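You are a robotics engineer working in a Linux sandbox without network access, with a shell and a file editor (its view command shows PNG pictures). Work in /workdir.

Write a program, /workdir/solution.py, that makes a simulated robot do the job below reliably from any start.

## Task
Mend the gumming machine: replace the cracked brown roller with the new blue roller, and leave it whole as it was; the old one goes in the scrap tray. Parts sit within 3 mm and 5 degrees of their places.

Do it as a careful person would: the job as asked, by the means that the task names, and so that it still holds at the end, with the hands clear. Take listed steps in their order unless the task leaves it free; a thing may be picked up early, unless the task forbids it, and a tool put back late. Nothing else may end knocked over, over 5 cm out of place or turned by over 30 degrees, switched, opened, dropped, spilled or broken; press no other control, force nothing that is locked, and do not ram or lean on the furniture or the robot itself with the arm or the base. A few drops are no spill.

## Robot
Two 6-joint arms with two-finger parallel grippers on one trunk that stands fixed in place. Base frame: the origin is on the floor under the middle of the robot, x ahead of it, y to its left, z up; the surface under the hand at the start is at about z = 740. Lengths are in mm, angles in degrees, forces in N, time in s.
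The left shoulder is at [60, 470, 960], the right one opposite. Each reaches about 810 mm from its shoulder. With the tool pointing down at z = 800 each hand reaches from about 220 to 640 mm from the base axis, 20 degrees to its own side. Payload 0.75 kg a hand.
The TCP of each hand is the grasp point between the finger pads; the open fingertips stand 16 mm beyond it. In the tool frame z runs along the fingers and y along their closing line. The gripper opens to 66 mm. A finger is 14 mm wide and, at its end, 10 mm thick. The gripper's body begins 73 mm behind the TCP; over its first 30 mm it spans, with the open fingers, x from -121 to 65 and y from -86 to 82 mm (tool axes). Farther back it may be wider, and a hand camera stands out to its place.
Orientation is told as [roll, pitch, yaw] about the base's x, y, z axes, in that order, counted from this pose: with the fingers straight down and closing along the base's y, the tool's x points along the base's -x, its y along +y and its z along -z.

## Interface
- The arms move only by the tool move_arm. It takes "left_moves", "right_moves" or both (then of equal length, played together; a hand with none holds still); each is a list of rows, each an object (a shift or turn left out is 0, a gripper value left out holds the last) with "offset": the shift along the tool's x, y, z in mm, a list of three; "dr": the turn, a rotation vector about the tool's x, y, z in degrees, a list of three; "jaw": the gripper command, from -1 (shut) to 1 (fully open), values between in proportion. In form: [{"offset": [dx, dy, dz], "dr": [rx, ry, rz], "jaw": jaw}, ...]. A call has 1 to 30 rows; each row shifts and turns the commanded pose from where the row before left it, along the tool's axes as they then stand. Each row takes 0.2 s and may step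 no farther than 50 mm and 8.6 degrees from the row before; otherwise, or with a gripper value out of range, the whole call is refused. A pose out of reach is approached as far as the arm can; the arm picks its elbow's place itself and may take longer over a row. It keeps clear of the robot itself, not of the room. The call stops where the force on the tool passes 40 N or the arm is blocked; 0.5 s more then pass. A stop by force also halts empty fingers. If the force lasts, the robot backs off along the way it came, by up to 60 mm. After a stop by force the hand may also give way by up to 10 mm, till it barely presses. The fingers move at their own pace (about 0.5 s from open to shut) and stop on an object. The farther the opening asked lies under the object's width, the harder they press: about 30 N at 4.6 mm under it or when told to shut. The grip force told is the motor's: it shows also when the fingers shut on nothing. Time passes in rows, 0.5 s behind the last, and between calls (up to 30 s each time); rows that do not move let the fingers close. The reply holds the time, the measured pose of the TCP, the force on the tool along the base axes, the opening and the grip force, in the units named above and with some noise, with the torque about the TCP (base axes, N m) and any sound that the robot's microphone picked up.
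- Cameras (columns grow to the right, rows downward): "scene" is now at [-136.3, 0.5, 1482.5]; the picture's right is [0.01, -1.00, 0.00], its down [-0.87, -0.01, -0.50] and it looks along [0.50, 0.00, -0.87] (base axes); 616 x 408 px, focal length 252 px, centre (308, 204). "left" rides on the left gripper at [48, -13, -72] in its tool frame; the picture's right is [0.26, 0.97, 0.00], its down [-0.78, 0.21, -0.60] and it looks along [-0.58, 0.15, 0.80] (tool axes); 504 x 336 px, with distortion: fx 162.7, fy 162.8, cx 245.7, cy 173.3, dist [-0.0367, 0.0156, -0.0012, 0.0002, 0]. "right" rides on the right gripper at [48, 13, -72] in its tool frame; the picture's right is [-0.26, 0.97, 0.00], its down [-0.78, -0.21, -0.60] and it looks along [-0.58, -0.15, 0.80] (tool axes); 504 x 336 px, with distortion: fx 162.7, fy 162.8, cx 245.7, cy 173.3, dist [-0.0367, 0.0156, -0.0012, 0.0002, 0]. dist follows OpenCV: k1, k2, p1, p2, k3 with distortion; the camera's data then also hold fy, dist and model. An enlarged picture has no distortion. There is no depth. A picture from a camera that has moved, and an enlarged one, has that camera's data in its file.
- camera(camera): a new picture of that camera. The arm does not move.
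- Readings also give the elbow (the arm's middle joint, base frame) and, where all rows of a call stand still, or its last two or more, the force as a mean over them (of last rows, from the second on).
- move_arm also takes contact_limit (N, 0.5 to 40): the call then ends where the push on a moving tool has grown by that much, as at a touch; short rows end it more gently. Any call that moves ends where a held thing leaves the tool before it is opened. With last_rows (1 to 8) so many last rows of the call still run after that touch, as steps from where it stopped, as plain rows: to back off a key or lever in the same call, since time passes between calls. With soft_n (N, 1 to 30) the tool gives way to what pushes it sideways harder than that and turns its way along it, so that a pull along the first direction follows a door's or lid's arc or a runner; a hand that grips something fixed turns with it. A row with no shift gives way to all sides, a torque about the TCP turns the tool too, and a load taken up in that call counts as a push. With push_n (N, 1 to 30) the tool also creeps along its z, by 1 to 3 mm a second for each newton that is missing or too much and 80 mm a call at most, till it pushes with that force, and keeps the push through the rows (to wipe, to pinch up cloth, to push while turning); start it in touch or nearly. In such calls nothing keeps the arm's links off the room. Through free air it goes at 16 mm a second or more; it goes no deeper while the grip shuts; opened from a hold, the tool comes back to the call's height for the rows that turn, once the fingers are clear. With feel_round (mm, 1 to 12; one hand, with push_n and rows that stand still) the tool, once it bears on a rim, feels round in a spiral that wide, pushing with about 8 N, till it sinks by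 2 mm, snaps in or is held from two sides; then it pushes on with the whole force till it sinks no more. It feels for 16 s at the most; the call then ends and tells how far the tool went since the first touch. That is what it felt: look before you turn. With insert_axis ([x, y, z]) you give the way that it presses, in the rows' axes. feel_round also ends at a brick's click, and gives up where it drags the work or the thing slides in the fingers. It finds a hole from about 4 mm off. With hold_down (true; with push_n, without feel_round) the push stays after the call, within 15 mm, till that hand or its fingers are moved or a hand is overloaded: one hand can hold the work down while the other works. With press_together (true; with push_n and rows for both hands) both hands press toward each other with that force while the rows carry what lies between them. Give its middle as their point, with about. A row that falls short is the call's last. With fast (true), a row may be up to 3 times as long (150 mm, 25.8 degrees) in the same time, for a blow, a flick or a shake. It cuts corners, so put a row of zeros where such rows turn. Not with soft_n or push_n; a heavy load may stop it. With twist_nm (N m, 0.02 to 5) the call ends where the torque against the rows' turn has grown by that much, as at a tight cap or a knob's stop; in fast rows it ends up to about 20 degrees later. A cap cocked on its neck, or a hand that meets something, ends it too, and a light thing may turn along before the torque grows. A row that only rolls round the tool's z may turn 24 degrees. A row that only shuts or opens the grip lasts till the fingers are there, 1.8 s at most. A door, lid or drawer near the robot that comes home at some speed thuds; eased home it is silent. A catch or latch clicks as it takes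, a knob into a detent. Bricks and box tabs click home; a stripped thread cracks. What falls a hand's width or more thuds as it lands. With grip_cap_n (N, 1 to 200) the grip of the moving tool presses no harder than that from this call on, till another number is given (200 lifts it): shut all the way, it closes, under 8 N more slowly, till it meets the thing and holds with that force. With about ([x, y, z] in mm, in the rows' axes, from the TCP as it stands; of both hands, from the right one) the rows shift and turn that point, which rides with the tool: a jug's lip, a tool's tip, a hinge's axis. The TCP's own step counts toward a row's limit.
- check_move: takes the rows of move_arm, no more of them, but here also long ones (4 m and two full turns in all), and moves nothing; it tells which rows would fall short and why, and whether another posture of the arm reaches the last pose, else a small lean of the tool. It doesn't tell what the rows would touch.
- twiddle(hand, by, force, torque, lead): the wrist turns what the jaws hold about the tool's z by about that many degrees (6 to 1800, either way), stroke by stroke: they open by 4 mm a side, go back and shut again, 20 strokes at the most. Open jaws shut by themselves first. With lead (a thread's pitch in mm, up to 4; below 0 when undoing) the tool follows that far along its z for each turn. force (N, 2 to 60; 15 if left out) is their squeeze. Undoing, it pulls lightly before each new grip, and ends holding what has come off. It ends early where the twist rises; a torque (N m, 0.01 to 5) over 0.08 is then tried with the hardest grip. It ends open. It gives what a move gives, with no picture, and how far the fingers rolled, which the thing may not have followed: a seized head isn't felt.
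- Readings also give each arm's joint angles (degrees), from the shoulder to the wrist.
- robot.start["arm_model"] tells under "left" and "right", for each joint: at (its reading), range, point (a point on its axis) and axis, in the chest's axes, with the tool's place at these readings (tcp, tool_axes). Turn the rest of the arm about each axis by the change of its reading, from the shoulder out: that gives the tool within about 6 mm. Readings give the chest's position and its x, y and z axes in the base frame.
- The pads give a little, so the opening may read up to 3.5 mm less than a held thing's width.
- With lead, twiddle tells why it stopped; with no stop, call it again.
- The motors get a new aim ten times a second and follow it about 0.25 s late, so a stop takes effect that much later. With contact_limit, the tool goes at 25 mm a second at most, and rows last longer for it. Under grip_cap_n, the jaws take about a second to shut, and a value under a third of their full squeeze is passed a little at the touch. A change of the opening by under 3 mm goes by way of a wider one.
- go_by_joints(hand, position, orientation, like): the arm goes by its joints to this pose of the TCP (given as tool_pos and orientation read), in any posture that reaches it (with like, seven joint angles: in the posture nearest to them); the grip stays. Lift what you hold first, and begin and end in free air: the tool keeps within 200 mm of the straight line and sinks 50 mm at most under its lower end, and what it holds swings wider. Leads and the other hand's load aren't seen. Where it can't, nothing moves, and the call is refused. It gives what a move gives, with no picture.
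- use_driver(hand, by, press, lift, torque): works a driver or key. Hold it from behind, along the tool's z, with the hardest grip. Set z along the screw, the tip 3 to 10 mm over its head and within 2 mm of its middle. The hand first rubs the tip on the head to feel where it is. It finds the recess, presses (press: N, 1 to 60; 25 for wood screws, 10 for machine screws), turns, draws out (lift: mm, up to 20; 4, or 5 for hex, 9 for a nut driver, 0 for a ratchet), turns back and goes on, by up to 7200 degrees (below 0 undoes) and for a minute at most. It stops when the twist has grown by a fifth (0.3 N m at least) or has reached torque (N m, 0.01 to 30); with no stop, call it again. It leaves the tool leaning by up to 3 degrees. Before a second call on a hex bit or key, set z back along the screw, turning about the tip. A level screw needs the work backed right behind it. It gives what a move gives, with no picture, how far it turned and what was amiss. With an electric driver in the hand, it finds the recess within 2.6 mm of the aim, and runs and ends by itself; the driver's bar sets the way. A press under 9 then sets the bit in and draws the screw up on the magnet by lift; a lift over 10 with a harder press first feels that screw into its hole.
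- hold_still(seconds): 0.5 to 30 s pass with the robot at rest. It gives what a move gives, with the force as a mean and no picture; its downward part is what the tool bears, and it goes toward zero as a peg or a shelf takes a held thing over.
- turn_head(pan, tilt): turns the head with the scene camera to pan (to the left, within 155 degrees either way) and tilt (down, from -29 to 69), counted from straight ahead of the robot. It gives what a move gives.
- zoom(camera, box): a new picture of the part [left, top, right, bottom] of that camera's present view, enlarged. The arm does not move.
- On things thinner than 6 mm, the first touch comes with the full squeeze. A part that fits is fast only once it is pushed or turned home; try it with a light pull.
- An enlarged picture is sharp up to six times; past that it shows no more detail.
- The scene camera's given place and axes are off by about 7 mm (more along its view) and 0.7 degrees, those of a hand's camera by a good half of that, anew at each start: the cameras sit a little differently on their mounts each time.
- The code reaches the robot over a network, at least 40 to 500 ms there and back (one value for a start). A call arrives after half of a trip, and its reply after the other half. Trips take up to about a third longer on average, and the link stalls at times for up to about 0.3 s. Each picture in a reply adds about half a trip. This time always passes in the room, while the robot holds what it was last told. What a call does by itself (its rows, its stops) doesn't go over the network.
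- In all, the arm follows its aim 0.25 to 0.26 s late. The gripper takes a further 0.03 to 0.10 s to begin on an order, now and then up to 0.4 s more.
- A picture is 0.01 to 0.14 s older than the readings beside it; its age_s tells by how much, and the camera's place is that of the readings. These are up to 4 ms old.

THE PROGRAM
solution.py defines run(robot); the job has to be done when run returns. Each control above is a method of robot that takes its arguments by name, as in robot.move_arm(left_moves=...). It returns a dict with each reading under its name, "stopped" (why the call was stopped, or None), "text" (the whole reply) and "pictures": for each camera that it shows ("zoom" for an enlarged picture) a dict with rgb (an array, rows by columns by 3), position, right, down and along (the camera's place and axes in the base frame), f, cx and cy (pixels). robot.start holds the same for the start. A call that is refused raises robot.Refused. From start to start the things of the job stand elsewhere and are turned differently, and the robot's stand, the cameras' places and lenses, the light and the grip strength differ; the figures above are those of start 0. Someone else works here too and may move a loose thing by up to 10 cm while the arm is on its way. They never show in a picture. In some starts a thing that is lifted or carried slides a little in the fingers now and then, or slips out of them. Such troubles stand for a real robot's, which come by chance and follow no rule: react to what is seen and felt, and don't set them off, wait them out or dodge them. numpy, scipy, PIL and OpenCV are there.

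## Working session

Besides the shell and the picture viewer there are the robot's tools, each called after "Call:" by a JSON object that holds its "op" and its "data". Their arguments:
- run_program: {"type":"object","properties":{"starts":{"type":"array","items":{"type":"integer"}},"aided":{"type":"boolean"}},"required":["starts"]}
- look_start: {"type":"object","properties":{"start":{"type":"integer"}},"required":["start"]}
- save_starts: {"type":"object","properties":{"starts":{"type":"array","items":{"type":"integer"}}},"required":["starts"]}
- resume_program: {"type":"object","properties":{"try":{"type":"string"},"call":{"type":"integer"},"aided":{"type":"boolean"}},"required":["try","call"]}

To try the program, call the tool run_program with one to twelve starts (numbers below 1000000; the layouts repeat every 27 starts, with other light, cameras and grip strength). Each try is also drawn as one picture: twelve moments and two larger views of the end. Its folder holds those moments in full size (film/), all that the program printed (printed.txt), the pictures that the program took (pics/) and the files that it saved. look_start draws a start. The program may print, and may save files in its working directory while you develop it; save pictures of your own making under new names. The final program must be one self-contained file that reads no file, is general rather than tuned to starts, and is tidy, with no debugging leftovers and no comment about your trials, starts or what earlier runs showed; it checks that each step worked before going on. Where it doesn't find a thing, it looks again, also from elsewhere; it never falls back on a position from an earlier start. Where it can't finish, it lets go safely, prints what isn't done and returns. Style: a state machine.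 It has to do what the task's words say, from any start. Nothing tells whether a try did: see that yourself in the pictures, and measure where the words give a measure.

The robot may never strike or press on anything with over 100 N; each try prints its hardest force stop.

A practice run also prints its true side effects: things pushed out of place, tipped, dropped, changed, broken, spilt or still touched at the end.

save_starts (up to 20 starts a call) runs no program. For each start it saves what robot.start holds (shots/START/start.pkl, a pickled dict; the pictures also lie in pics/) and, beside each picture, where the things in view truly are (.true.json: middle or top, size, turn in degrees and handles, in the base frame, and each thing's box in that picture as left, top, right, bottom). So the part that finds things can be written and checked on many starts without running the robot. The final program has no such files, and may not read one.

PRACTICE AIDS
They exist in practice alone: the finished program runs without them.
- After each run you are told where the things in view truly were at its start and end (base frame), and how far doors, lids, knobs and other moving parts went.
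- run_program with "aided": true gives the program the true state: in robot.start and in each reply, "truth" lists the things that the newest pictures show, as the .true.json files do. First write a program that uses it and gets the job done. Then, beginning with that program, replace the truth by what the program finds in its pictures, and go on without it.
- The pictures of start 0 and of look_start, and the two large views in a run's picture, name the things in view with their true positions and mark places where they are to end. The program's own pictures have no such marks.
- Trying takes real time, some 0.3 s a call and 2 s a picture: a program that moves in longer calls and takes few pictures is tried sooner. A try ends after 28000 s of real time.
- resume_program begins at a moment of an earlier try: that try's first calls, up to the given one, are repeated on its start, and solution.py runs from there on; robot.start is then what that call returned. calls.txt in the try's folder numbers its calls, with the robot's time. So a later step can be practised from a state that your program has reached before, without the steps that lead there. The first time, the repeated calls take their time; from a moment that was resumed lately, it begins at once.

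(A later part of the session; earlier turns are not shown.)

```bash
cd /workdir/dev; cat p5_arm.py p6_hand.py
```

```text
# ---------------------------------------------------------------- arms

UPPER_ARM, FOREARM, HAND = np.array([59.55, 0, 300]), 300.0, 199.7
POINTING_DOWN = np.diag([-1.0, 1, -1])
STICTION = np.array([0.33, 0.68, 0.52, 0.14, 0.2, 0.33])    # half the band in which each joint stays put
SAG = np.array([0, 0.35, 0.15, 0, 0, 0])                    # where the middle of that band lies
JOLT = np.array([0.1, 0.11, 0.13, 0.16, 0.18, 0.16])        # how far off a joint comes to rest when it has moved
STIFFNESS = np.array([67, 195, 225, 50, 75, 10])            # N m per radian
LEVER = np.array([1, 1, 1, 0.8, 1.2, 1.6])                  # what a degree about each of the tool's axes counts, in mm


class Setback(Exception):
    """A step didn't work."""


class Kinematics:
    """How an arm's six joint angles and its tool's pose go together."""

    def __init__(self, side):
        self.sign = 1 if side == 'right' else -1
        self.shoulder = np.array([60.0, -470 * self.sign, 960])

    def forward(self, q):
        s = self.sign
        upper = turn(Z * s * q[0]) @ turn(Y * q[1])
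        fore = upper @ turn(Y * q[2])
        R = fore @ turn(Z * s * q[3]) @ turn(Y * q[4]) @ turn(Z * s * q[5])
        return pose(self.shoulder + upper @ UPPER_ARM + FOREARM * fore[:, 2] + HAND * R[:, 2], R)

    def wrist(self, T):
        """From the shoulder to the wrist."""
        return T[..., :3, 3] - HAND * T[..., :3, 2] - self.shoulder

    def joints(self, T):
        """The joint angles for a pose, or for each of many."""
        (x, y, z), upper = np.moveaxis(self.wrist(T), -1, 0), np.linalg.norm(UPPER_ARM)
        bend = np.arccos(np.clip((x * x + y * y + z * z - upper ** 2 - FOREARM ** 2) / (2 * upper * FOREARM), -1, 1))
        lift = np.arctan2(np.hypot(x, y), z) - np.arctan2(FOREARM * np.sin(bend), upper + FOREARM * np.cos(bend))
        waist, crank = np.arctan2(y, x), np.arctan2(UPPER_ARM[0], UPPER_ARM[2])
        cw, sw, cf, sf = np.cos(waist), np.sin(waist), np.cos(lift + bend), np.sin(lift + bend)
        fore = np.array([[cw * cf, sw * cf, -sf], [-sw, cw, 0 * cw], [cw * sf, sw * sf, cf]])
        M = np.einsum('ij...,...jk->ik...', fore, T[..., :3, :3])
        roll, spin = np.arctan2(M[1, 2], M[0, 2]), np.arctan2(M[2, 1], -M[2, 0])
        pitch, s = np.arccos(np.clip(M[2, 2], -1, 1)), self.sign
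        return np.degrees(np.stack([s * waist, lift - crank, bend + crank, s * roll, pitch, s * spin], -1))

    def within_reach(self, T, reach=600.0):
        w = self.wrist(T)
        return shifted(T, -unit(w) * max(0.0, np.linalg.norm(w) - reach))

    def give(self, q):
        """How many degrees each joint yields to a newton along the vertical."""
        rises = np.array([self.forward(q + d)[2, 3] - self.forward(q)[2, 3] for d in np.eye(6) * 0.1])
        return np.degrees(rises / np.radians(0.1) / 1000 / STIFFNESS)


def rows_for(A, B, shift, angle):
    change = unstep(inv(A) @ B)
    return int(np.ceil(max(np.linalg.norm(change[:3]) / shift, np.linalg.norm(change[3:]) / angle, 0.01)))


def between(A, B, share):
    return pose(A[:3, 3] + share * (B[:3, 3] - A[:3, 3]), A[:3, :3] @ turn(share * rotvec(inv(A) @ B)))


class Drive(Kinematics):
    """Moves one arm to poses as its motors read them, making up for the friction of its joints and for its load."""

    def __init__(self, robot, side):
        super().__init__(side)
        self.robot, self.side, self.heard = robot, side, []
        self.take(robot.start)
        self.aim, self.heading, self.sag, self.band = self.read, np.zeros(6), SAG.copy(), STICTION.copy()
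        self.lift = 0.0

    def take(self, reply):
        side = self.side
        R = Rotation.from_euler('xyz', reply[side + '_orientation'], degrees=True).as_matrix()
        self.read = pose(reply[side + '_tool_pos'], R @ POINTING_DOWN)
        self.opening = reply[side + '_opening']
        if reply.get('heard'):
            self.heard.append(str(reply['heard']))

    def has_heard(self, sound):
        return any(sound in heard for heard in self.heard)

    def send(self, aims, opening=None):
        """Plays aims, one to a row where the step allows it."""
        steps, last = [], self.aim
        for aim in aims:
            count = rows_for(last, aim, 48, 8.3)
            steps += [between(last, aim, (i + 1) / count) for i in range(count)]
            last = aim
        for first in range(0, len(steps), 30):
            rows = []
            for aim in steps[first:first + 30]:
                change = unstep(inv(self.aim) @ aim)
                rows.append({'offset': change[:3].tolist(), 'dr': change[3:].tolist()})
                if opening is not None:
                    rows[-1]['jaw'] = float(np.clip(opening / 33 - 1, -1, 1))
                self.aim = aim
            reply = self.robot.move_arm(**{self.side + '_moves': rows})
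            self.take(reply)
            if reply['stopped']:
                self.aim, self.heading = self.read, np.zeros(6)
                raise Setback(reply['stopped'])

    def offset(self, q):
        """How far beyond these joint angles the motors must aim to get there."""
        return self.heading * self.band - self.sag + (self.lift * self.give(q) if self.lift else 0)

    def aim_for(self, q):
        return self.within_reach(self.forward(q + self.offset(q)), 603.5)

    def learn(self, moved, gain):
        """Takes up what the joints that were driven have fallen short by."""
        q = self.joints(self.read)
        miss = np.clip((q + self.offset(q) - self.joints(self.aim)) * moved, -1, 1)
        self.sag = self.sag + gain * miss
        self.band = np.clip(self.band - 0.12 * miss * self.heading, 0.5 * STICTION, 1.7 * STICTION)

    def run(self, path, pace=35.0, opening=None):
        """Goes through free air along straight lines through the poses, by so many mm a row."""
        q, last, aims = self.joints(self.read), self.read, []
        for goal in path:
            count = rows_for(last, goal, pace, pace / 5.5)
            for i in range(count):
                ahead = self.joints(self.within_reach(between(last, goal, (i + 1) / count)))
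                moves = np.abs(ahead - q) > JOLT
                self.heading, q = np.where(moves, np.sign(ahead - q), self.heading), np.where(moves, ahead, q)
                aims.append(self.aim_for(q))
            last = goal
        self.send(aims, opening)
        self.learn(np.abs(self.heading) == 1, 0.5)

    def miss(self, goal):
        return unstep(inv(self.read) @ goal) * LEVER

    def nudge(self, goal, share=0.7, gain=0.2):
        """One small move toward a pose close by, with those joints alone that are worth moving."""
        q, miss = self.joints(self.read), self.miss(goal)
        slope = np.array([unstep(inv(self.read) @ self.forward(q + d)) for d in np.eye(6) * 0.1]).T
        slope = slope * 10 * LEVER[:, None]
        noise = np.sum(slope ** 2, 0) * JOLT ** 2
        best, change = np.inf, np.zeros(6)
        for moved in itertools.product((0, 1), repeat=6):
            if any(moved):
                tried = np.linalg.lstsq(slope * moved, miss, rcond=None)[0]
                cost = np.sum((miss - slope @ tried) ** 2) + noise @ moved
                if cost < best:
                    best, change = cost, tried * moved
        self.heading = np.where(change != 0, np.sign(change), 0.5 * np.sign(self.heading))
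        self.send([self.aim_for(q + share * change)] * 2)
        self.learn(change != 0, gain)

    def settle(self, goal, within=1.2, tries=4):
        """Closes in on a pose."""
        for _ in range(tries):
            if np.linalg.norm(self.miss(goal)) < within:
                break
            self.nudge(goal)

    def relax(self, opening=None):
        """Lets the motors aim where the arm is, so that it presses on nothing."""
        self.heading = np.zeros(6)
        self.send([self.aim_for(self.joints(self.read))] * 2, opening)


class Hand(Drive):
    """An arm with what its camera has shown of where the fingers truly are."""

    # Spreads of the joints' zero errors, of the tool's shift and turn on the wrist and of the shoulder's place,
    FAULTS = np.array([2, 2.5, 3.5, 5, 3.5, 3.5, 2, 2, 2.5, 0.6, 0.6, 0.6, 7, 7, 3])
    LOCAL = np.diag([1.2, 1.2, 1.2, 0.3, 0.3, 0.3]) ** 2      # and of what these leave unexplained.

    def __init__(self, robot, side):
        super().__init__(robot, side)
        self.lens = View(robot.start['pictures'][side], side, 1)
        self.mount = self.told_mount = inv(self.read) @ self.lens.told
        self.held, self.grip, self.loads, self.calibrated = None, None, 0, False
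        self.faults, self.sightings = np.zeros(len(self.FAULTS)), []
        typical = pose((430, -self.sign * 150, 900), POINTING_DOWN)
        self.note(typical, typical, np.diag([10, 10, 10, 30, 30, 30]) ** 2.0)

    def load(self, name, grip):
        """Takes up that the hand holds a part, with this pose in the tool's frame, or nothing."""
        self.held, self.grip, self.loads = name, grip, self.loads + 1
        self.lift = self.weight()

    def weight(self):
        return PARTS[self.held].weight if self.held else 0.0

    def holds(self, name, grip):
        """Whether the shut fingers stand as far apart as a part is wide at a grip."""
        return abs(self.opening + 1 - width_at(name, grip)) < 4.5

    def let_go(self, opening):
        """Opens a little at first, so that a finger stops what rolls off, and then wide enough to back off clear."""
        self.lift = 0.0
        self.relax()
        self.send([self.aim] * 4, self.opening + 5.5)
        self.send([self.aim], opening)
        self.load(None, None)

    def pictured(self, picture):
        """A picture's camera data tell how the motors read when it was taken."""
        self.read = View(picture, self.side, 1).told @ inv(self.told_mount)

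    def modelled(self, q, faults):
        x = faults * self.FAULTS
        return shifted(self.forward(q + x[:6]) @ step(x[6:12]), x[12:])

    def slopes(self, q):
        base = self.modelled(q, self.faults)
        return np.array([gap(base, self.modelled(q, self.faults + d)) for d in np.eye(len(self.faults)) * 0.01]).T * 100

    def likeness(self, q, load):
        """How far the unexplained error at these joint angles goes with that at each sighting."""
        apart = np.sum((np.array([s[0] for s in self.sightings]) - q) ** 2, 1)
        same = np.array([s[1] == load for s in self.sightings])
        return np.exp(-apart / 1250) * (0.8 + 0.2 * same) + 0.15 * np.exp(-apart / 18) * same

    def note(self, read, true, scatter):
        """Takes up that the tool was seen at the true pose while the motors read the other."""
        self.sightings = self.sightings[:1] + self.sightings[1:][-29:]
        self.sightings.append((self.joints(read), self.loads, true, scatter + np.diag([0.25] * 3 + [0.07] * 3) ** 2))
        rest = np.kron([self.likeness(*s[:2]) for s in self.sightings], self.LOCAL)
        rest += linalg.block_diag(*[s[3] for s in self.sightings])
        for _ in range(3 if len(self.sightings) < 5 else 1):
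            self.table = np.vstack([self.slopes(s[0]) for s in self.sightings])
            misses = np.concatenate([gap(self.modelled(s[0], self.faults), s[2]) for s in self.sightings])
            self.inverse = np.linalg.inv(self.table @ self.table.T + rest)
            self.weights = self.inverse @ (misses + self.table @ self.faults)
            self.faults = self.table.T @ self.weights

    def truly(self, q):
        local = self.LOCAL @ (self.likeness(q, self.loads) @ self.weights.reshape(-1, 6))
        return bridged(self.modelled(q, self.faults), local)

    @property
    def tool(self):
        return self.truly(self.joints(self.read))

    def doubt(self):
        """The scatter of the tool's true pose."""
        q = self.joints(self.read)
        slopes = self.slopes(q)
        link = slopes @ self.table.T + np.kron(self.likeness(q, self.loads), self.LOCAL)
        return slopes @ slopes.T + 1.15 * self.LOCAL - link @ self.inverse @ link.T

    def joints_for(self, true):
        """The readings at which the tool truly has a pose, or comes nearest to it."""
        x = self.faults * self.FAULTS
        goal = true
        for _ in range(3):
            bare = shifted(goal, -x[12:]) @ inv(step(x[6:12]))
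            q = self.joints(self.within_reach(bare, 604)) - x[:6]
            goal = bridged(true, gap(self.truly(q), self.modelled(q, self.faults)))
        return q

    def as_read(self, true):
        return self.forward(self.joints_for(true))

    def strain(self, tools):
        """For each true pose: how near it takes the joints to their limits (inf beyond them)."""
        x = self.faults * self.FAULTS
        bare = shifted(tools, -x[12:]) @ inv(step(x[6:12]))
        _, shoulder, elbow, roll, pitch, spin = np.moveaxis(self.joints(bare) - x[:6], -1, 0)
        beyond = (np.linalg.norm(self.wrist(bare), axis=-1) > 601) | (elbow < 30) | (elbow > 160) | (shoulder > 67.5)
        beyond |= (pitch < 20) | (pitch > 120) | (np.abs(roll) > 100) | (np.abs(spin) > 165)
        near = 3 * ramp(elbow, 58, 30) ** 2 + 2 * ramp(pitch, 40, 20) + ramp(np.abs(spin), 120, 165)
        return np.where(beyond, np.inf, near)

    def go(self, *path, pace=35.0, opening=None):
        """Moves the true tool along straight lines through the poses."""
        reads, last = [], self.tool
        for goal in path:
            count = rows_for(last, goal, 70, 25)
            reads += [self.as_read(between(last, goal, (i + 1) / count)) for i in range(count)]
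            last = goal
        self.run(reads, pace, opening)

    def go_exactly(self, goal, within=1.2, tries=4):
        if np.linalg.norm(self.miss(self.as_read(goal))) > 4:
            self.go(goal, pace=10)
        self.settle(self.as_read(goal), within, tries)

    def swing(self, start, goal):
        """The poses from one pose to another, turning about the vertical the way round that the wrist allows."""
        change, M = self.joints(goal) - self.joints(start), goal[:3, :3] @ start[:3, :3].T
        near = self.sign * (change[0] - change[5])
        yaw = near + wrap(np.degrees(np.arctan2(M[1, 0] - M[0, 1], M[0, 0] + M[1, 1])) - near)
        unturned = pose(goal[:3, 3], turn(Z * -yaw) @ goal[:3, :3])
        shares = np.linspace(0, 1, 2 + int(abs(yaw) // 20))[1:]
        return [bridged(between(start, unturned, share), np.r_[0, 0, 0, Z * yaw * share]) for share in shares]

    def creep(self, goal, most, stride=6.0, until=None):
        """Goes straight up or down to a pose in strides. Against what resists it leans along the vertical alone,
        by `most` newtons at the most. Tells whether it got there, or heard the sound `until`."""
        way, push = np.sign(goal[2, 3] - self.tool[2, 3]), 0.0
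        try:
            for _ in range(80):
                left = (goal[2, 3] - self.tool[2, 3]) * way
                if left < 1 or until and self.has_heard(until):
                    return True
                if push > most:
                    break
                ahead = shifted(goal, -Z * way * max(left - stride, 0))
                self.lift = self.weight() + way * push
                self.nudge(self.as_read(ahead), 0.9, 0)
                short = (ahead[2, 3] - self.tool[2, 3]) * way
                push *= 0.6 if short < 0.4 * min(stride, left) else 1
                push += np.clip(0.4 * (short - 0.1 * stride), -3, 2.5)
            return False
        finally:
            self.lift = self.weight()

    def draw_up(self, goal):
        """Lifts straight up. If the load jams, the arm eases off and begins anew. Tells whether it got there."""
        for most in (8, 10, 12, 16):
            if self.creep(goal, most):
                return True
            self.relax()
        return False
```

```bash
cd /workdir/dev; cat p1_geometry.py p3_models.py; cat off4.py a69.py a73.py inject.py devlog.py
```

```text
"""Mends the gumming machine.

The keeper caps, the gum pipe and the steel roller are taken out and laid aside, the brown roller goes into the
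scrap tray, and then the blue roller, the steel roller, the pipe and the caps go in.

Things are found by fitting models of them to the pictures (Fit, World). The same fits show where the hands truly
are, which the motors tell only roughly (Hand). Before each move a hand, a grip and a place are chosen that keep
clear of everything else (Planner). The state machine that does the job is at the end (Job).
"""

import itertools
from collections import defaultdict, namedtuple

import cv2
import numpy as np
from scipy import linalg, ndimage
from scipy.spatial.transform import Rotation

X, Y, Z = np.eye(3)


# ---------------------------------------------------------------- poses (4 x 4 matrices, mm and degrees)

def unit(v):
    v = np.asarray(v, float)
    return v / np.maximum(np.linalg.norm(v, axis=-1, keepdims=True), 1e-12)


def turn(vector):
    """The rotation matrix for a rotation vector."""
    return cv2.Rodrigues(np.radians(np.asarray(vector, float)))[0]


def rotvec(R):
    """The rotation vector of a rotation matrix or of a pose."""
    return Rotation.from_matrix(R[:3, :3]).as_rotvec(degrees=True)


def pose(p=(0, 0, 0), R=np.eye(3)):
    T = np.eye(4)
    T[:3, :3], T[:3, 3] = R, p
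    return T


def step(x):
    """The pose for three shifts and a rotation vector."""
    return pose(x[:3], turn(x[3:6]))


def unstep(T):
    return np.r_[T[:3, 3], rotvec(T)]


def inv(T):
    return pose(-T[:3, :3].T @ T[:3, 3], T[:3, :3].T)


def apply(T, points):
    return np.asarray(points, float) @ T[:3, :3].T + T[:3, 3]


def shifted(T, shift):
    T = T.copy()
    T[..., :3, 3] += shift
    return T


def gap(A, B):
    """The shift and the turn from one pose to another, in the base's axes."""
    return np.r_[B[:3, 3] - A[:3, 3], rotvec(B[:3, :3] @ A[:3, :3].T)]


def bridged(A, change):
    """The pose that lies a gap away from another."""
    return pose(A[:3, 3] + change[:3], turn(change[3:6]) @ A[:3, :3])


def flat(x, y, z, yaw):
    """The pose of a thing that lies level."""
    return pose((x, y, z), turn(Z * yaw))


def yaw_of(T):
    """The heading of a thing whose length lies along its y."""
    return float(np.degrees(np.arctan2(-T[0, 1], T[1, 1])))


def wrap(angle, period=360):
    return (angle + period / 2) % period - period / 2


# ---------------------------------------------------------------- the things of the job (each with its length along y)

BOTH = (1, -1)
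POST_TOP = 130.0
NOTCHES = (-75, 0, 75)


def machine():
    """The base, the gum pan and two slotted posts."""
    pan = [box('metal', -47, 47, -94, 94, 6, 8), *(box('metal', side * 45, side * 47, -94, 94, 6, 20) for side in BOTH),
           *(box('metal', -47, 47, end * 92, end * 94, 6, 20) for end in BOTH)]
    for solid in pan:
        solid.edges = []
    solids = [box('green', -55, 55, -139.5, 139.5, 0, 6, 0.8), *pan]
    post = [(11.75, 6), (32, 6), (32, POST_TOP - 4), (28, POST_TOP), (12.75, POST_TOP), (11.75, POST_TOP - 1)]
    for end in BOTH:
        solids.append(box('green', -8.75, 8.75, end * 97, end * 113, 6, 38))
        for side in BOTH:
            solids.append(prism('green', [(side * x, z) for x, z in post], end * 97, end * 113))
            solids.append(box('green', side * 8.75, side * 11.75, end * 97, end * 113, 6, 104))
    return Shape(solids)


def roller(material, radius):
    solids = [cylinder(material, radius, -89.5, 89.5, 1.5)]
    for end in BOTH:
        solids += [cylinder('chrome', 11.5, end * 89.5, end * 93), cylinder('brass', 8, end * 93, end * 113),
                   cylinder('metal', 5, end * 113, end * 120)]
    return Shape(solids)


def pipe():
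    solids = [cylinder('white', 9, -91.5, 91.5)]
    for end in BOTH:
        solids += [box('white', -14, 14, end * 91.5, end * 95.5, -9, 9),
                   box('white', -11, 11, end * 97, end * 113, -9, 9)]
    return Shape(solids)


def cap():
    return Shape([box('red', -19, 19, -12, 12, -4, 12, 2.5), box('red', -11.3, 11.3, -7, 7, -12, -4)], 3)


def roller_rest():
    solids = [box('wood', -115, 115, -85, 85, 0, 8)]
    for side, end in itertools.product(BOTH, BOTH):
        for block in ((4.5, 70.5, 59, 16), (79.5, 115, 115, 91)):
            solids.append(prism('wood', [(side * x, z) for x, z in zip(block, (8, 8, 21, 21))], end * 54, end * 66))
    return Shape(solids)


def tray():
    """The scrap tray. Only the long outer edges of its walls show well."""
    floor, walls = box('yellow', -61, 61, -141, 141, 0, 4), []
    for side in BOTH:
        walls += [box('yellow', side * 60, side * 63, -133, 133, 0, 33.5),
                  box('yellow', -53, 53, side * 140, side * 143, 0, 33.5)]
    rings = np.array([[(62, 132, z), (63, 137, z), (57, 143, z), (52, 142, z)] for z in (0, 33.5)])
    corners = [loft('yellow', *(rings * (side, end, 1))) for side, end in itertools.product(BOTH, BOTH)]
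    for solid in (floor, *corners):
        solid.edges = []
    for wall in walls:
        wall.edges = [edge for edge in wall.edges
                      if np.linalg.norm(edge[0] - edge[1]) > 50 and np.any(np.abs(edge[0][:2]) > (62, 142))]
    return Shape([floor, *corners, *walls])


SHAPES = {'machine': machine(), 'tray': tray(), 'rest': roller_rest(), 'brown roller': roller('brown', 18),
          'blue roller': roller('blue', 18), 'steel roller': roller('metal', 15), 'pipe': pipe(),
          'left cap': cap(), 'right cap': cap()}

# A part's kind, its place in the machine, its width between the pads, its middle's height over its foot, its weight.
Part = namedtuple('Part', 'kind seat width foot weight')
PARTS = {'brown roller': Part('roller', pose((0, 0, 46)), 36, 18, 2.5),
         'blue roller': Part('roller', pose((0, 0, 46)), 36, 18, 2.5),
         'steel roller': Part('roller', pose((0, 0, 79)), 30, 15, 4.5),
         'pipe': Part('pipe', pose((0, 0, 113)), 18, 9, 0.5),
         'left cap': Part('cap', pose((0, 105, 134)), 38, 12, 0.1),
         'right cap': Part('cap', pose((0, -105, 134)), 38, 12, 0.1)}


def width_at(name, grip):
    """How wide a part is between the pads of a tool with this pose on it."""
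    return 24 if PARTS[name].kind == 'cap' and abs(grip[0, 1]) < 0.7 else PARTS[name].width


def grid(xs, ys, zs):
    return np.array(list(itertools.product(xs, ys, zs)), float)


def marks(name):
    """What tells a thing from afar: materials, each with its weight, points that show it
    and points beside that don't."""
    if name == 'machine':
        return [('red', 0.5, grid([0], (-105, 105), [140]), grid((-50, 50), (-140, -70, 70, 140), [140])),
                ('green', 0.5, np.vstack([grid([-32], (-105, 105), (30, 70, 110)), grid([-45], (-127, 127), [6])]),
                 np.vstack([grid([-75], (-120, 0, 120), [0]), grid([-40], (-160, 160), [0])]))]
    if name in ('tray', 'rest'):
        material, x, y, z = ('yellow', 65, 145, 20) if name == 'tray' else ('wood', 115, 85, 8)
        xs, ys = np.linspace(15 - x, x - 15, 4), np.linspace(15 - y, y - 15, 4)
        around = np.vstack([grid((-x - 22, x + 22), ys, [z]), grid(xs, (-y - 22, y + 22), [z])])
        return [(material, 1, grid(xs, ys, [z]), around)]
    if PARTS[name].kind == 'cap':
        around = np.vstack([grid((-34, 34), [0], [4]), grid((-14, 14), (-28, 28), [4])])
        return [('red', 1, grid((-8, 8), (-3, 3), [4]), around)]
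    ys, beside = np.linspace(-78, 78, 7), PARTS[name].width * 0.6 + 10
    material = SHAPES[name].solids[0].material.replace('metal', 'white')
    around = np.vstack([grid((-beside, beside), ys, [0]), grid((-3, 3), (-132, 132), [0])])
    body = (material, 0.7, grid([0], ys, [0]), around)
    bushes = ('brass', 0.3, grid([0], (-103, 103), [0]), grid((-22, 22), (-103, 103), [0]))
    return [body] if name == 'pipe' else [body, bushes]


def finger_tip(side):
    """The last 30 mm of a finger as the hand's camera sees it; its pad lies at y = 0."""
    tip = loft('black', [(8, 0, 15.7), (-1.9, 0, 15.7), (-1.9, side * 1.5, 15.7), (8, side * 1.5, 15.7)],
               [(14, side * 3, -14), (-12.5, side * 3, -14), (-12.5, side * 15, -14), (14, side * 15, -14)])
    tip.edges = [(*edge[:5], False) for edge in tip.edges if max(edge[0][2], edge[1][2]) > 0]
    return Shape([tip], 1.0)


def finger(side):
    shank = loft('black', [(14, side * 3, -14), (-12.5, side * 3, -14), (-12.5, side * 15, -14), (14, side * 15, -14)],
                 [(26, side * 12, -73), (-26, side * 12, -73), (-26, side * 45, -73), (26, side * 45, -73)])
    return Shape([finger_tip(side).solids[0], shank])


def gripper_body(sign):
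    return Shape([box('black', -28, 28, -86, 86, -102, -73), box('black', -121, -28, -24, 24, -135, -80),
                  box('black', 42, 66, sign * 13 - 11, sign * 13 + 11, -90, -68),
                  box('black', -32, 32, -32, 32, -230, -102)])


FINGERS = {side: finger(side) for side in BOTH}
BODIES = {'left': gripper_body(-1), 'right': gripper_body(1)}
exec(open('/workdir/dev/off3.py').read())
import re
def state_at(run,s,n):
    "world as it was at the survey that ended at call n"
    D=load_run(run,s); L=[L for L in D['looks'] if L['n']<=n][-1]; W=restore(D,L)
    for h in W.hands.values(): h.read=pose((240,-h.sign*470,1060),POINTING_DOWN); h.held=None
    W.bench,W.clutter=D['maps'][0][1],D['maps'][0][2].astype(np.float32)
    M=W.poses['machine']
    for line in open(f'/workdir/runs/{run:03d}_start{s}/log.txt'):
        m=re.match(r'(\d+)   pose ([a-z ]+) \[(.*?)\] (\S+)',line)
        if m and int(m[1])==n: W.poses[m[2]]=flat(*apply(M,np.array(m[3].split(),float)),float(m[4]))
    Z_=[x for x in D['log'][:n] if x[0] in('zoom','camera')]; k=len(Z_)
    while Z_[k-1][1]['camera']!='scene' or Z_[k-1][1]['box'][2]-Z_[k-1][1]['box'][0]<300: k-=1
    D['k']=k-1; D['wide']=view_of(W,D['pic'](k-1)); return D,W
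def show_map(W,H=None):
    H=np.maximum(W.clutter,height_map(W.poses.items())) if H is None else H
    im=np.zeros(H.shape+(3,),np.uint8); im[W.bench>0]=(90,80,60); im[H>0]=(60,160,60); im[W.clutter>0]=(200,60,60); im[W.clutter>30]=(np.array([1,.6,.6])*(100+W.clutter[W.clutter>30,None]*.57)).astype(np.uint8)
    return cv2.resize(im[::-1,::-1],None,fx=1.2,fy=1.2,interpolation=cv2.INTER_NEAREST)
"whole-job planning from the first survey"
exec(open('a48.py').read().split("if __name__")[0])
import sys,time
runs=[(25,k) for k in (109,110,111,112,113,114,115,116,117,118,125)]+[(23,k) for k in (65,66)]+[(24,k) for k in (67,68,69,70,72,73,108)]
for run,s in runs[int(sys.argv[1])::2]:
    D,W=state_at(run,s,first_survey(run,s)); W.bench=None; W.map_bench(D['wide']); M=inv(W.poses['machine']); booked={}; out=[]
    for k in range(16):
        task=W.next_part()
        if task is None: break
        over=[o for o in PARTS if W.covers(o,task)]; name=max(over,key=lambda o:round(W.poses[o][2,3]/10),default=task)
        m=plan(W,name,name==task and not over,booked)
        if not m: out.append('NONE '+name); break
        W.poses[m.name]=rod_pose(m.place[:3,3],m.place[:3,1]) if kind_of(m.name)=='roller' else m.place
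        p=(M@m.place)[:2,3]
        out.append('%s%s %.0f'%(''.join(w[:2] for w in m.name.split()[:1]),m.hand.side[0].upper(),m.cost)+('' if W.done(m.name) else '(%d,%d)'%tuple(p))+('*' if m.opening<PARTS[m.name].width+15 else ''))
    print(s,len(out),' | '.join(out),flush=True)
exec(open('a48.py').read().split("if __name__")[0])
for a in [(26,113,174,'steel roller'),(26,113,337,'steel roller'),(26,123,188,'steel roller'),(26,123,333,'steel roller')]: replay_find(*a)
for n in (122,):
    D,W=state_at(26,126,n); L=[L for L in D['looks'] if L['n']<=n][-1]; h=W.hands['right']; h.held='pipe'; h.grip=L['hands']['right']['grip']
    h.grip=h.grip@pose(Z*1.5); W.now(); M=inv(W.poses['machine'])
    m=plan(W,'pipe',False,{}); print(m and (m.cost,(M@m.place)[:3,3],m.opening))
MOST_MOVES, MOST_SETBACKS = 26, 7
_send = Drive.send
def send(self, aims, opening=None):
    J = _S.get('job')
    if J and 'drops' not in _S:
        rng = np.random.default_rng(int(J.robot.start['pictures']['scene']['rgb'].sum()))
        _S['drops'] = {int(k): rng.uniform(0.1, 1) for k in (rng.integers(1, 6), rng.integers(7, 13))}
    if J and _S.get('state') == 'carry' and self.held and J.moves in _S['drops'] and len(aims) > 1:
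        k = min(int(_S['drops'].pop(J.moves) * len(aims)), len(aims) - 1)
        _send(self, aims[:k]); _send(self, aims[k:k + 2], min(self.opening + 9, 66)); _send(self, [self.aim] * 2, 0)
        note('INJECTED', self.held, (inv(J.world.poses['machine']) @ self.tool)[:3, 3])
        raise Setback('dropped on purpose')
    _send(self, aims, opening)
Drive.send = send


import pickle, time, traceback, os
np.set_printoptions(precision=1, suppress=True, linewidth=220)
_L = open('log.txt', 'w'); _S = dict(n=0, truth={}, draws=0, t=0, log=[], views=[])
def note(*a): print(_S['n'], *a, file=_L, flush=True)
_print = print
class Logged:
    def __init__(s, robot): s.r, s.start, s.Refused = robot, robot.start, robot.Refused
    def __getattr__(s, name):
        def call(**kw):
            r = getattr(s.r, name)(**kw); _S['n'] += 1
            _S['pics'] = _S.get('pics', 0) + (name in ('zoom', 'camera'))
            _S['log'].append((name, kw, {k: v for k, v in r.items() if k not in ('pictures', 'text')}))
            if r.get('truth'): _S['truth'] = r['truth']
            if r.get('stopped'): note('STOP', r['stopped'])
            if r.get('heard'): note('HEARD', r['heard'])
            return r
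        return call
def save_fit(fit, tag):
    n = 0; ids = []; sets = fit.edges()
    for v in fit.views:
        im = np.clip(v.rgb * [200, 185, 165], 0, 255).astype(np.uint8).copy()
        for e in sets:
            if e.view is v:
                miss, quality = e.matches(np.full(len(e.pixel), 3.5))
                for i, (p, r) in enumerate(zip(e.pixel, e.span)):
                    good = quality[i] > .12 and abs(miss[i]) < 1.5
                    c = (0, 255, 0) if good else (0, 120, 255) if e.hidden[i] else (255, 0, 255)
                    a, b = (p - .25 * r) * 16, (p + .25 * r) * 16
                    cv2.line(im, tuple(a.astype(int)), tuple(b.astype(int)), c, 1, cv2.LINE_AA, 4)
                n += len(e.pixel)
        cv2.putText(im, tag, (4, 16), 0, .5, (255, 255, 0), 1)
        cv2.imwrite('fit%03d.jpg' % _S['draws'], im[..., ::-1]); ids.append(_S['draws']); _S['draws'] += 1
    return ids
TRUE = {'blue roller': 'new blue roller', 'brown roller': 'cracked brown roller', 'steel roller': 'steel roller', 'pipe': 'gum pipe', 'left cap': 'keeper cap', 'right cap': 'keeper cap', 'tray': 'scrap tray', 'rest': 'roller rest'}
def vs_truth(name, T, M):
    ts = [t for t in _S['truth'] if t['name'] == TRUE.get(name)]
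    if not ts or 'M' not in _S: return ''
    p = apply(inv(M), T[:3, 3]) + _S['M']
    t = min(ts, key=lambda t: np.linalg.norm(t['centre'] - p))
    if name == 'tray': return 'err%s' % np.r_[(p - t['centre'])[:2], wrap(yaw_of(T) - yaw_of(M) - t['yaw'], 180)]
    return 'err%s' % np.r_[p - t['centre'], wrap(yaw_of(T) - yaw_of(M) - 90 - t['yaw'], 180)] + (' tilt %d/%d' % (np.degrees(np.arccos(np.clip(T[2, 2], -1, 1))), t['tilt']) if kind_of(name) in ('cap', 'pipe') and (t['tilt'] or T[2, 2] < 0.99) else '')
_fit_init = Fit.__init__
def _init(self, *a, **k):
    t = time.process_time(); _fit_init(self, *a, **k)
    ids = save_fit(self, '%d %s %s' % (_S['n'], _S.get('state'), self.fitted[0]))
    n = self.fitted[0]
    note('  fit', ids, n, 'sc %.2f' % self.score, ' '.join('%s%.2f/%d' % (k[:3], v, self.count[k]) for k, v in list(self.support.items()) if self.count[k] > 3 and (k in self.fitted or k == 'brass')), 'x', self.u * self.spread,
         vs_truth(n, self.frames[n], self.frames['machine']) if 'machine' in self.frames else '', '%.1fs' % (time.process_time() - t))
Fit.__init__ = _init
import copy
_look = World.look
def look(self, hand, loose=(), from_afar=False):
    _S.setdefault('looks', []).append(dict(n=_S['n'], pic=_S['pics'], state=_S.get('state'), side=hand.side, loose=tuple(loose), afar=from_afar, poses=dict(self.poses),
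        scene_error=self.scene_error, colour=dict(self.colour), hands={s: copy.deepcopy({k: v for k, v in vars(h).items() if k in
        'read opening mount told_mount held grip loads faults sightings'.split()}) for s, h in self.hands.items()}))
    return _look(self, hand, loose, from_afar)
World.look = look
_nudge = Drive.nudge
def nudge(self, goal, share=0.7, gain=0.2):
    _nudge(self, goal, share, gain); J = _S['job']; M = inv(J.world.poses['machine'])
    T = M @ (self.tool @ self.grip if self.held else self.tool)
    note('   ', 'creep' if gain == 0 else 'nudge', T[:3, 3], 'miss', gap(goal, self.read), 'lift %.1f' % self.lift, 'op', self.opening)
Drive.nudge = nudge
def _wrap(name):
    f = getattr(Job, name)
    def g(self):
        _S['state'] = name; m = self.move
        note(name.upper(), (m.name, m.hand.side) if m and name not in ('survey', 'choose') else ''); t = time.process_time()
        try: r = f(self)
        except Setback as e: note('SETBACK', e); raise
        W = self.world; M = inv(W.poses['machine']) if 'machine' in W.poses else None
        if name == 'choose' and r and self.move:
            m = self.move; d = lambda T: np.r_[(M @ T)[:3, 3], yaw_of(T), np.degrees(np.arcsin((M @ T)[:2, 2]))]
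            note(' move', m.name, m.hand.side, 'cost %.1f' % m.cost, 'take', d(W.poses[m.name] @ m.taken @ m.grip), 'put', d(m.place @ m.grip), '%.1fs' % (time.process_time() - t))
        if name == 'survey':
            for n, T in W.poses.items():
                if n != 'machine': note('  pose', n, (M @ T)[:3, 3], '%.1f' % yaw_of(T), vs_truth(n, T, W.poses['machine']))
            _S.setdefault('maps', []).append((dict(W.poses), W.bench.copy(), W.clutter.astype(np.uint16)))
        if name in _S.get('stop', ()): return None
        return r
    g.__name__ = name; setattr(Job, name, g)
for _n in [n for n in 'prepare calibrate survey search choose reach grasp lift carry recheck lay align insert release recover give_up'.split() if hasattr(Job, n)]: _wrap(_n)
def run(robot):
    for t in robot.start.get('truth', []):
        if t['name'] == 'steel roller': _S['M'] = np.array(t['centre']) - [0, 0, 79]
    J = _S['job'] = Job(Logged(robot))
    try: J.run()
    except Exception: note(traceback.format_exc()); print(traceback.format_exc()[-600:])
    finally:
        pickle.dump(dict(log=_S['log'], looks=_S.get('looks'), slids=_S.get('slids'), maps=_S.get('maps', [])[:1], faults={s: h.faults for s, h in J.hands.items()}), open('log.pkl', 'wb'))
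        print('calls', _S['n'], 'cpu %.0f' % time.process_time())
_slid = World.slid
def slid(self, name, view):
    Fit.__init__ = _fit_init; T = self.poses[name]
    try: r = _slid(self, name, view)
    finally: Fit.__init__ = _init
    note('SLID' if r else '  not slid', name, (inv(T) @ self.poses[name])[:3, 3], vs_truth(name, self.poses[name], self.poses['machine']))
    _S.setdefault('slids', []).append(dict(_S['looks'][-1], n=_S['n'], pic=_S['pics'] - 1, poses=dict(self.poses, **{name: T}), name=name, camera=view.camera,
        hands={s: copy.deepcopy({k: v for k, v in vars(h).items() if k in 'read opening mount told_mount held grip loads faults sightings'.split()}) for s, h in self.hands.items()}))
    return r
World.slid = slid
```

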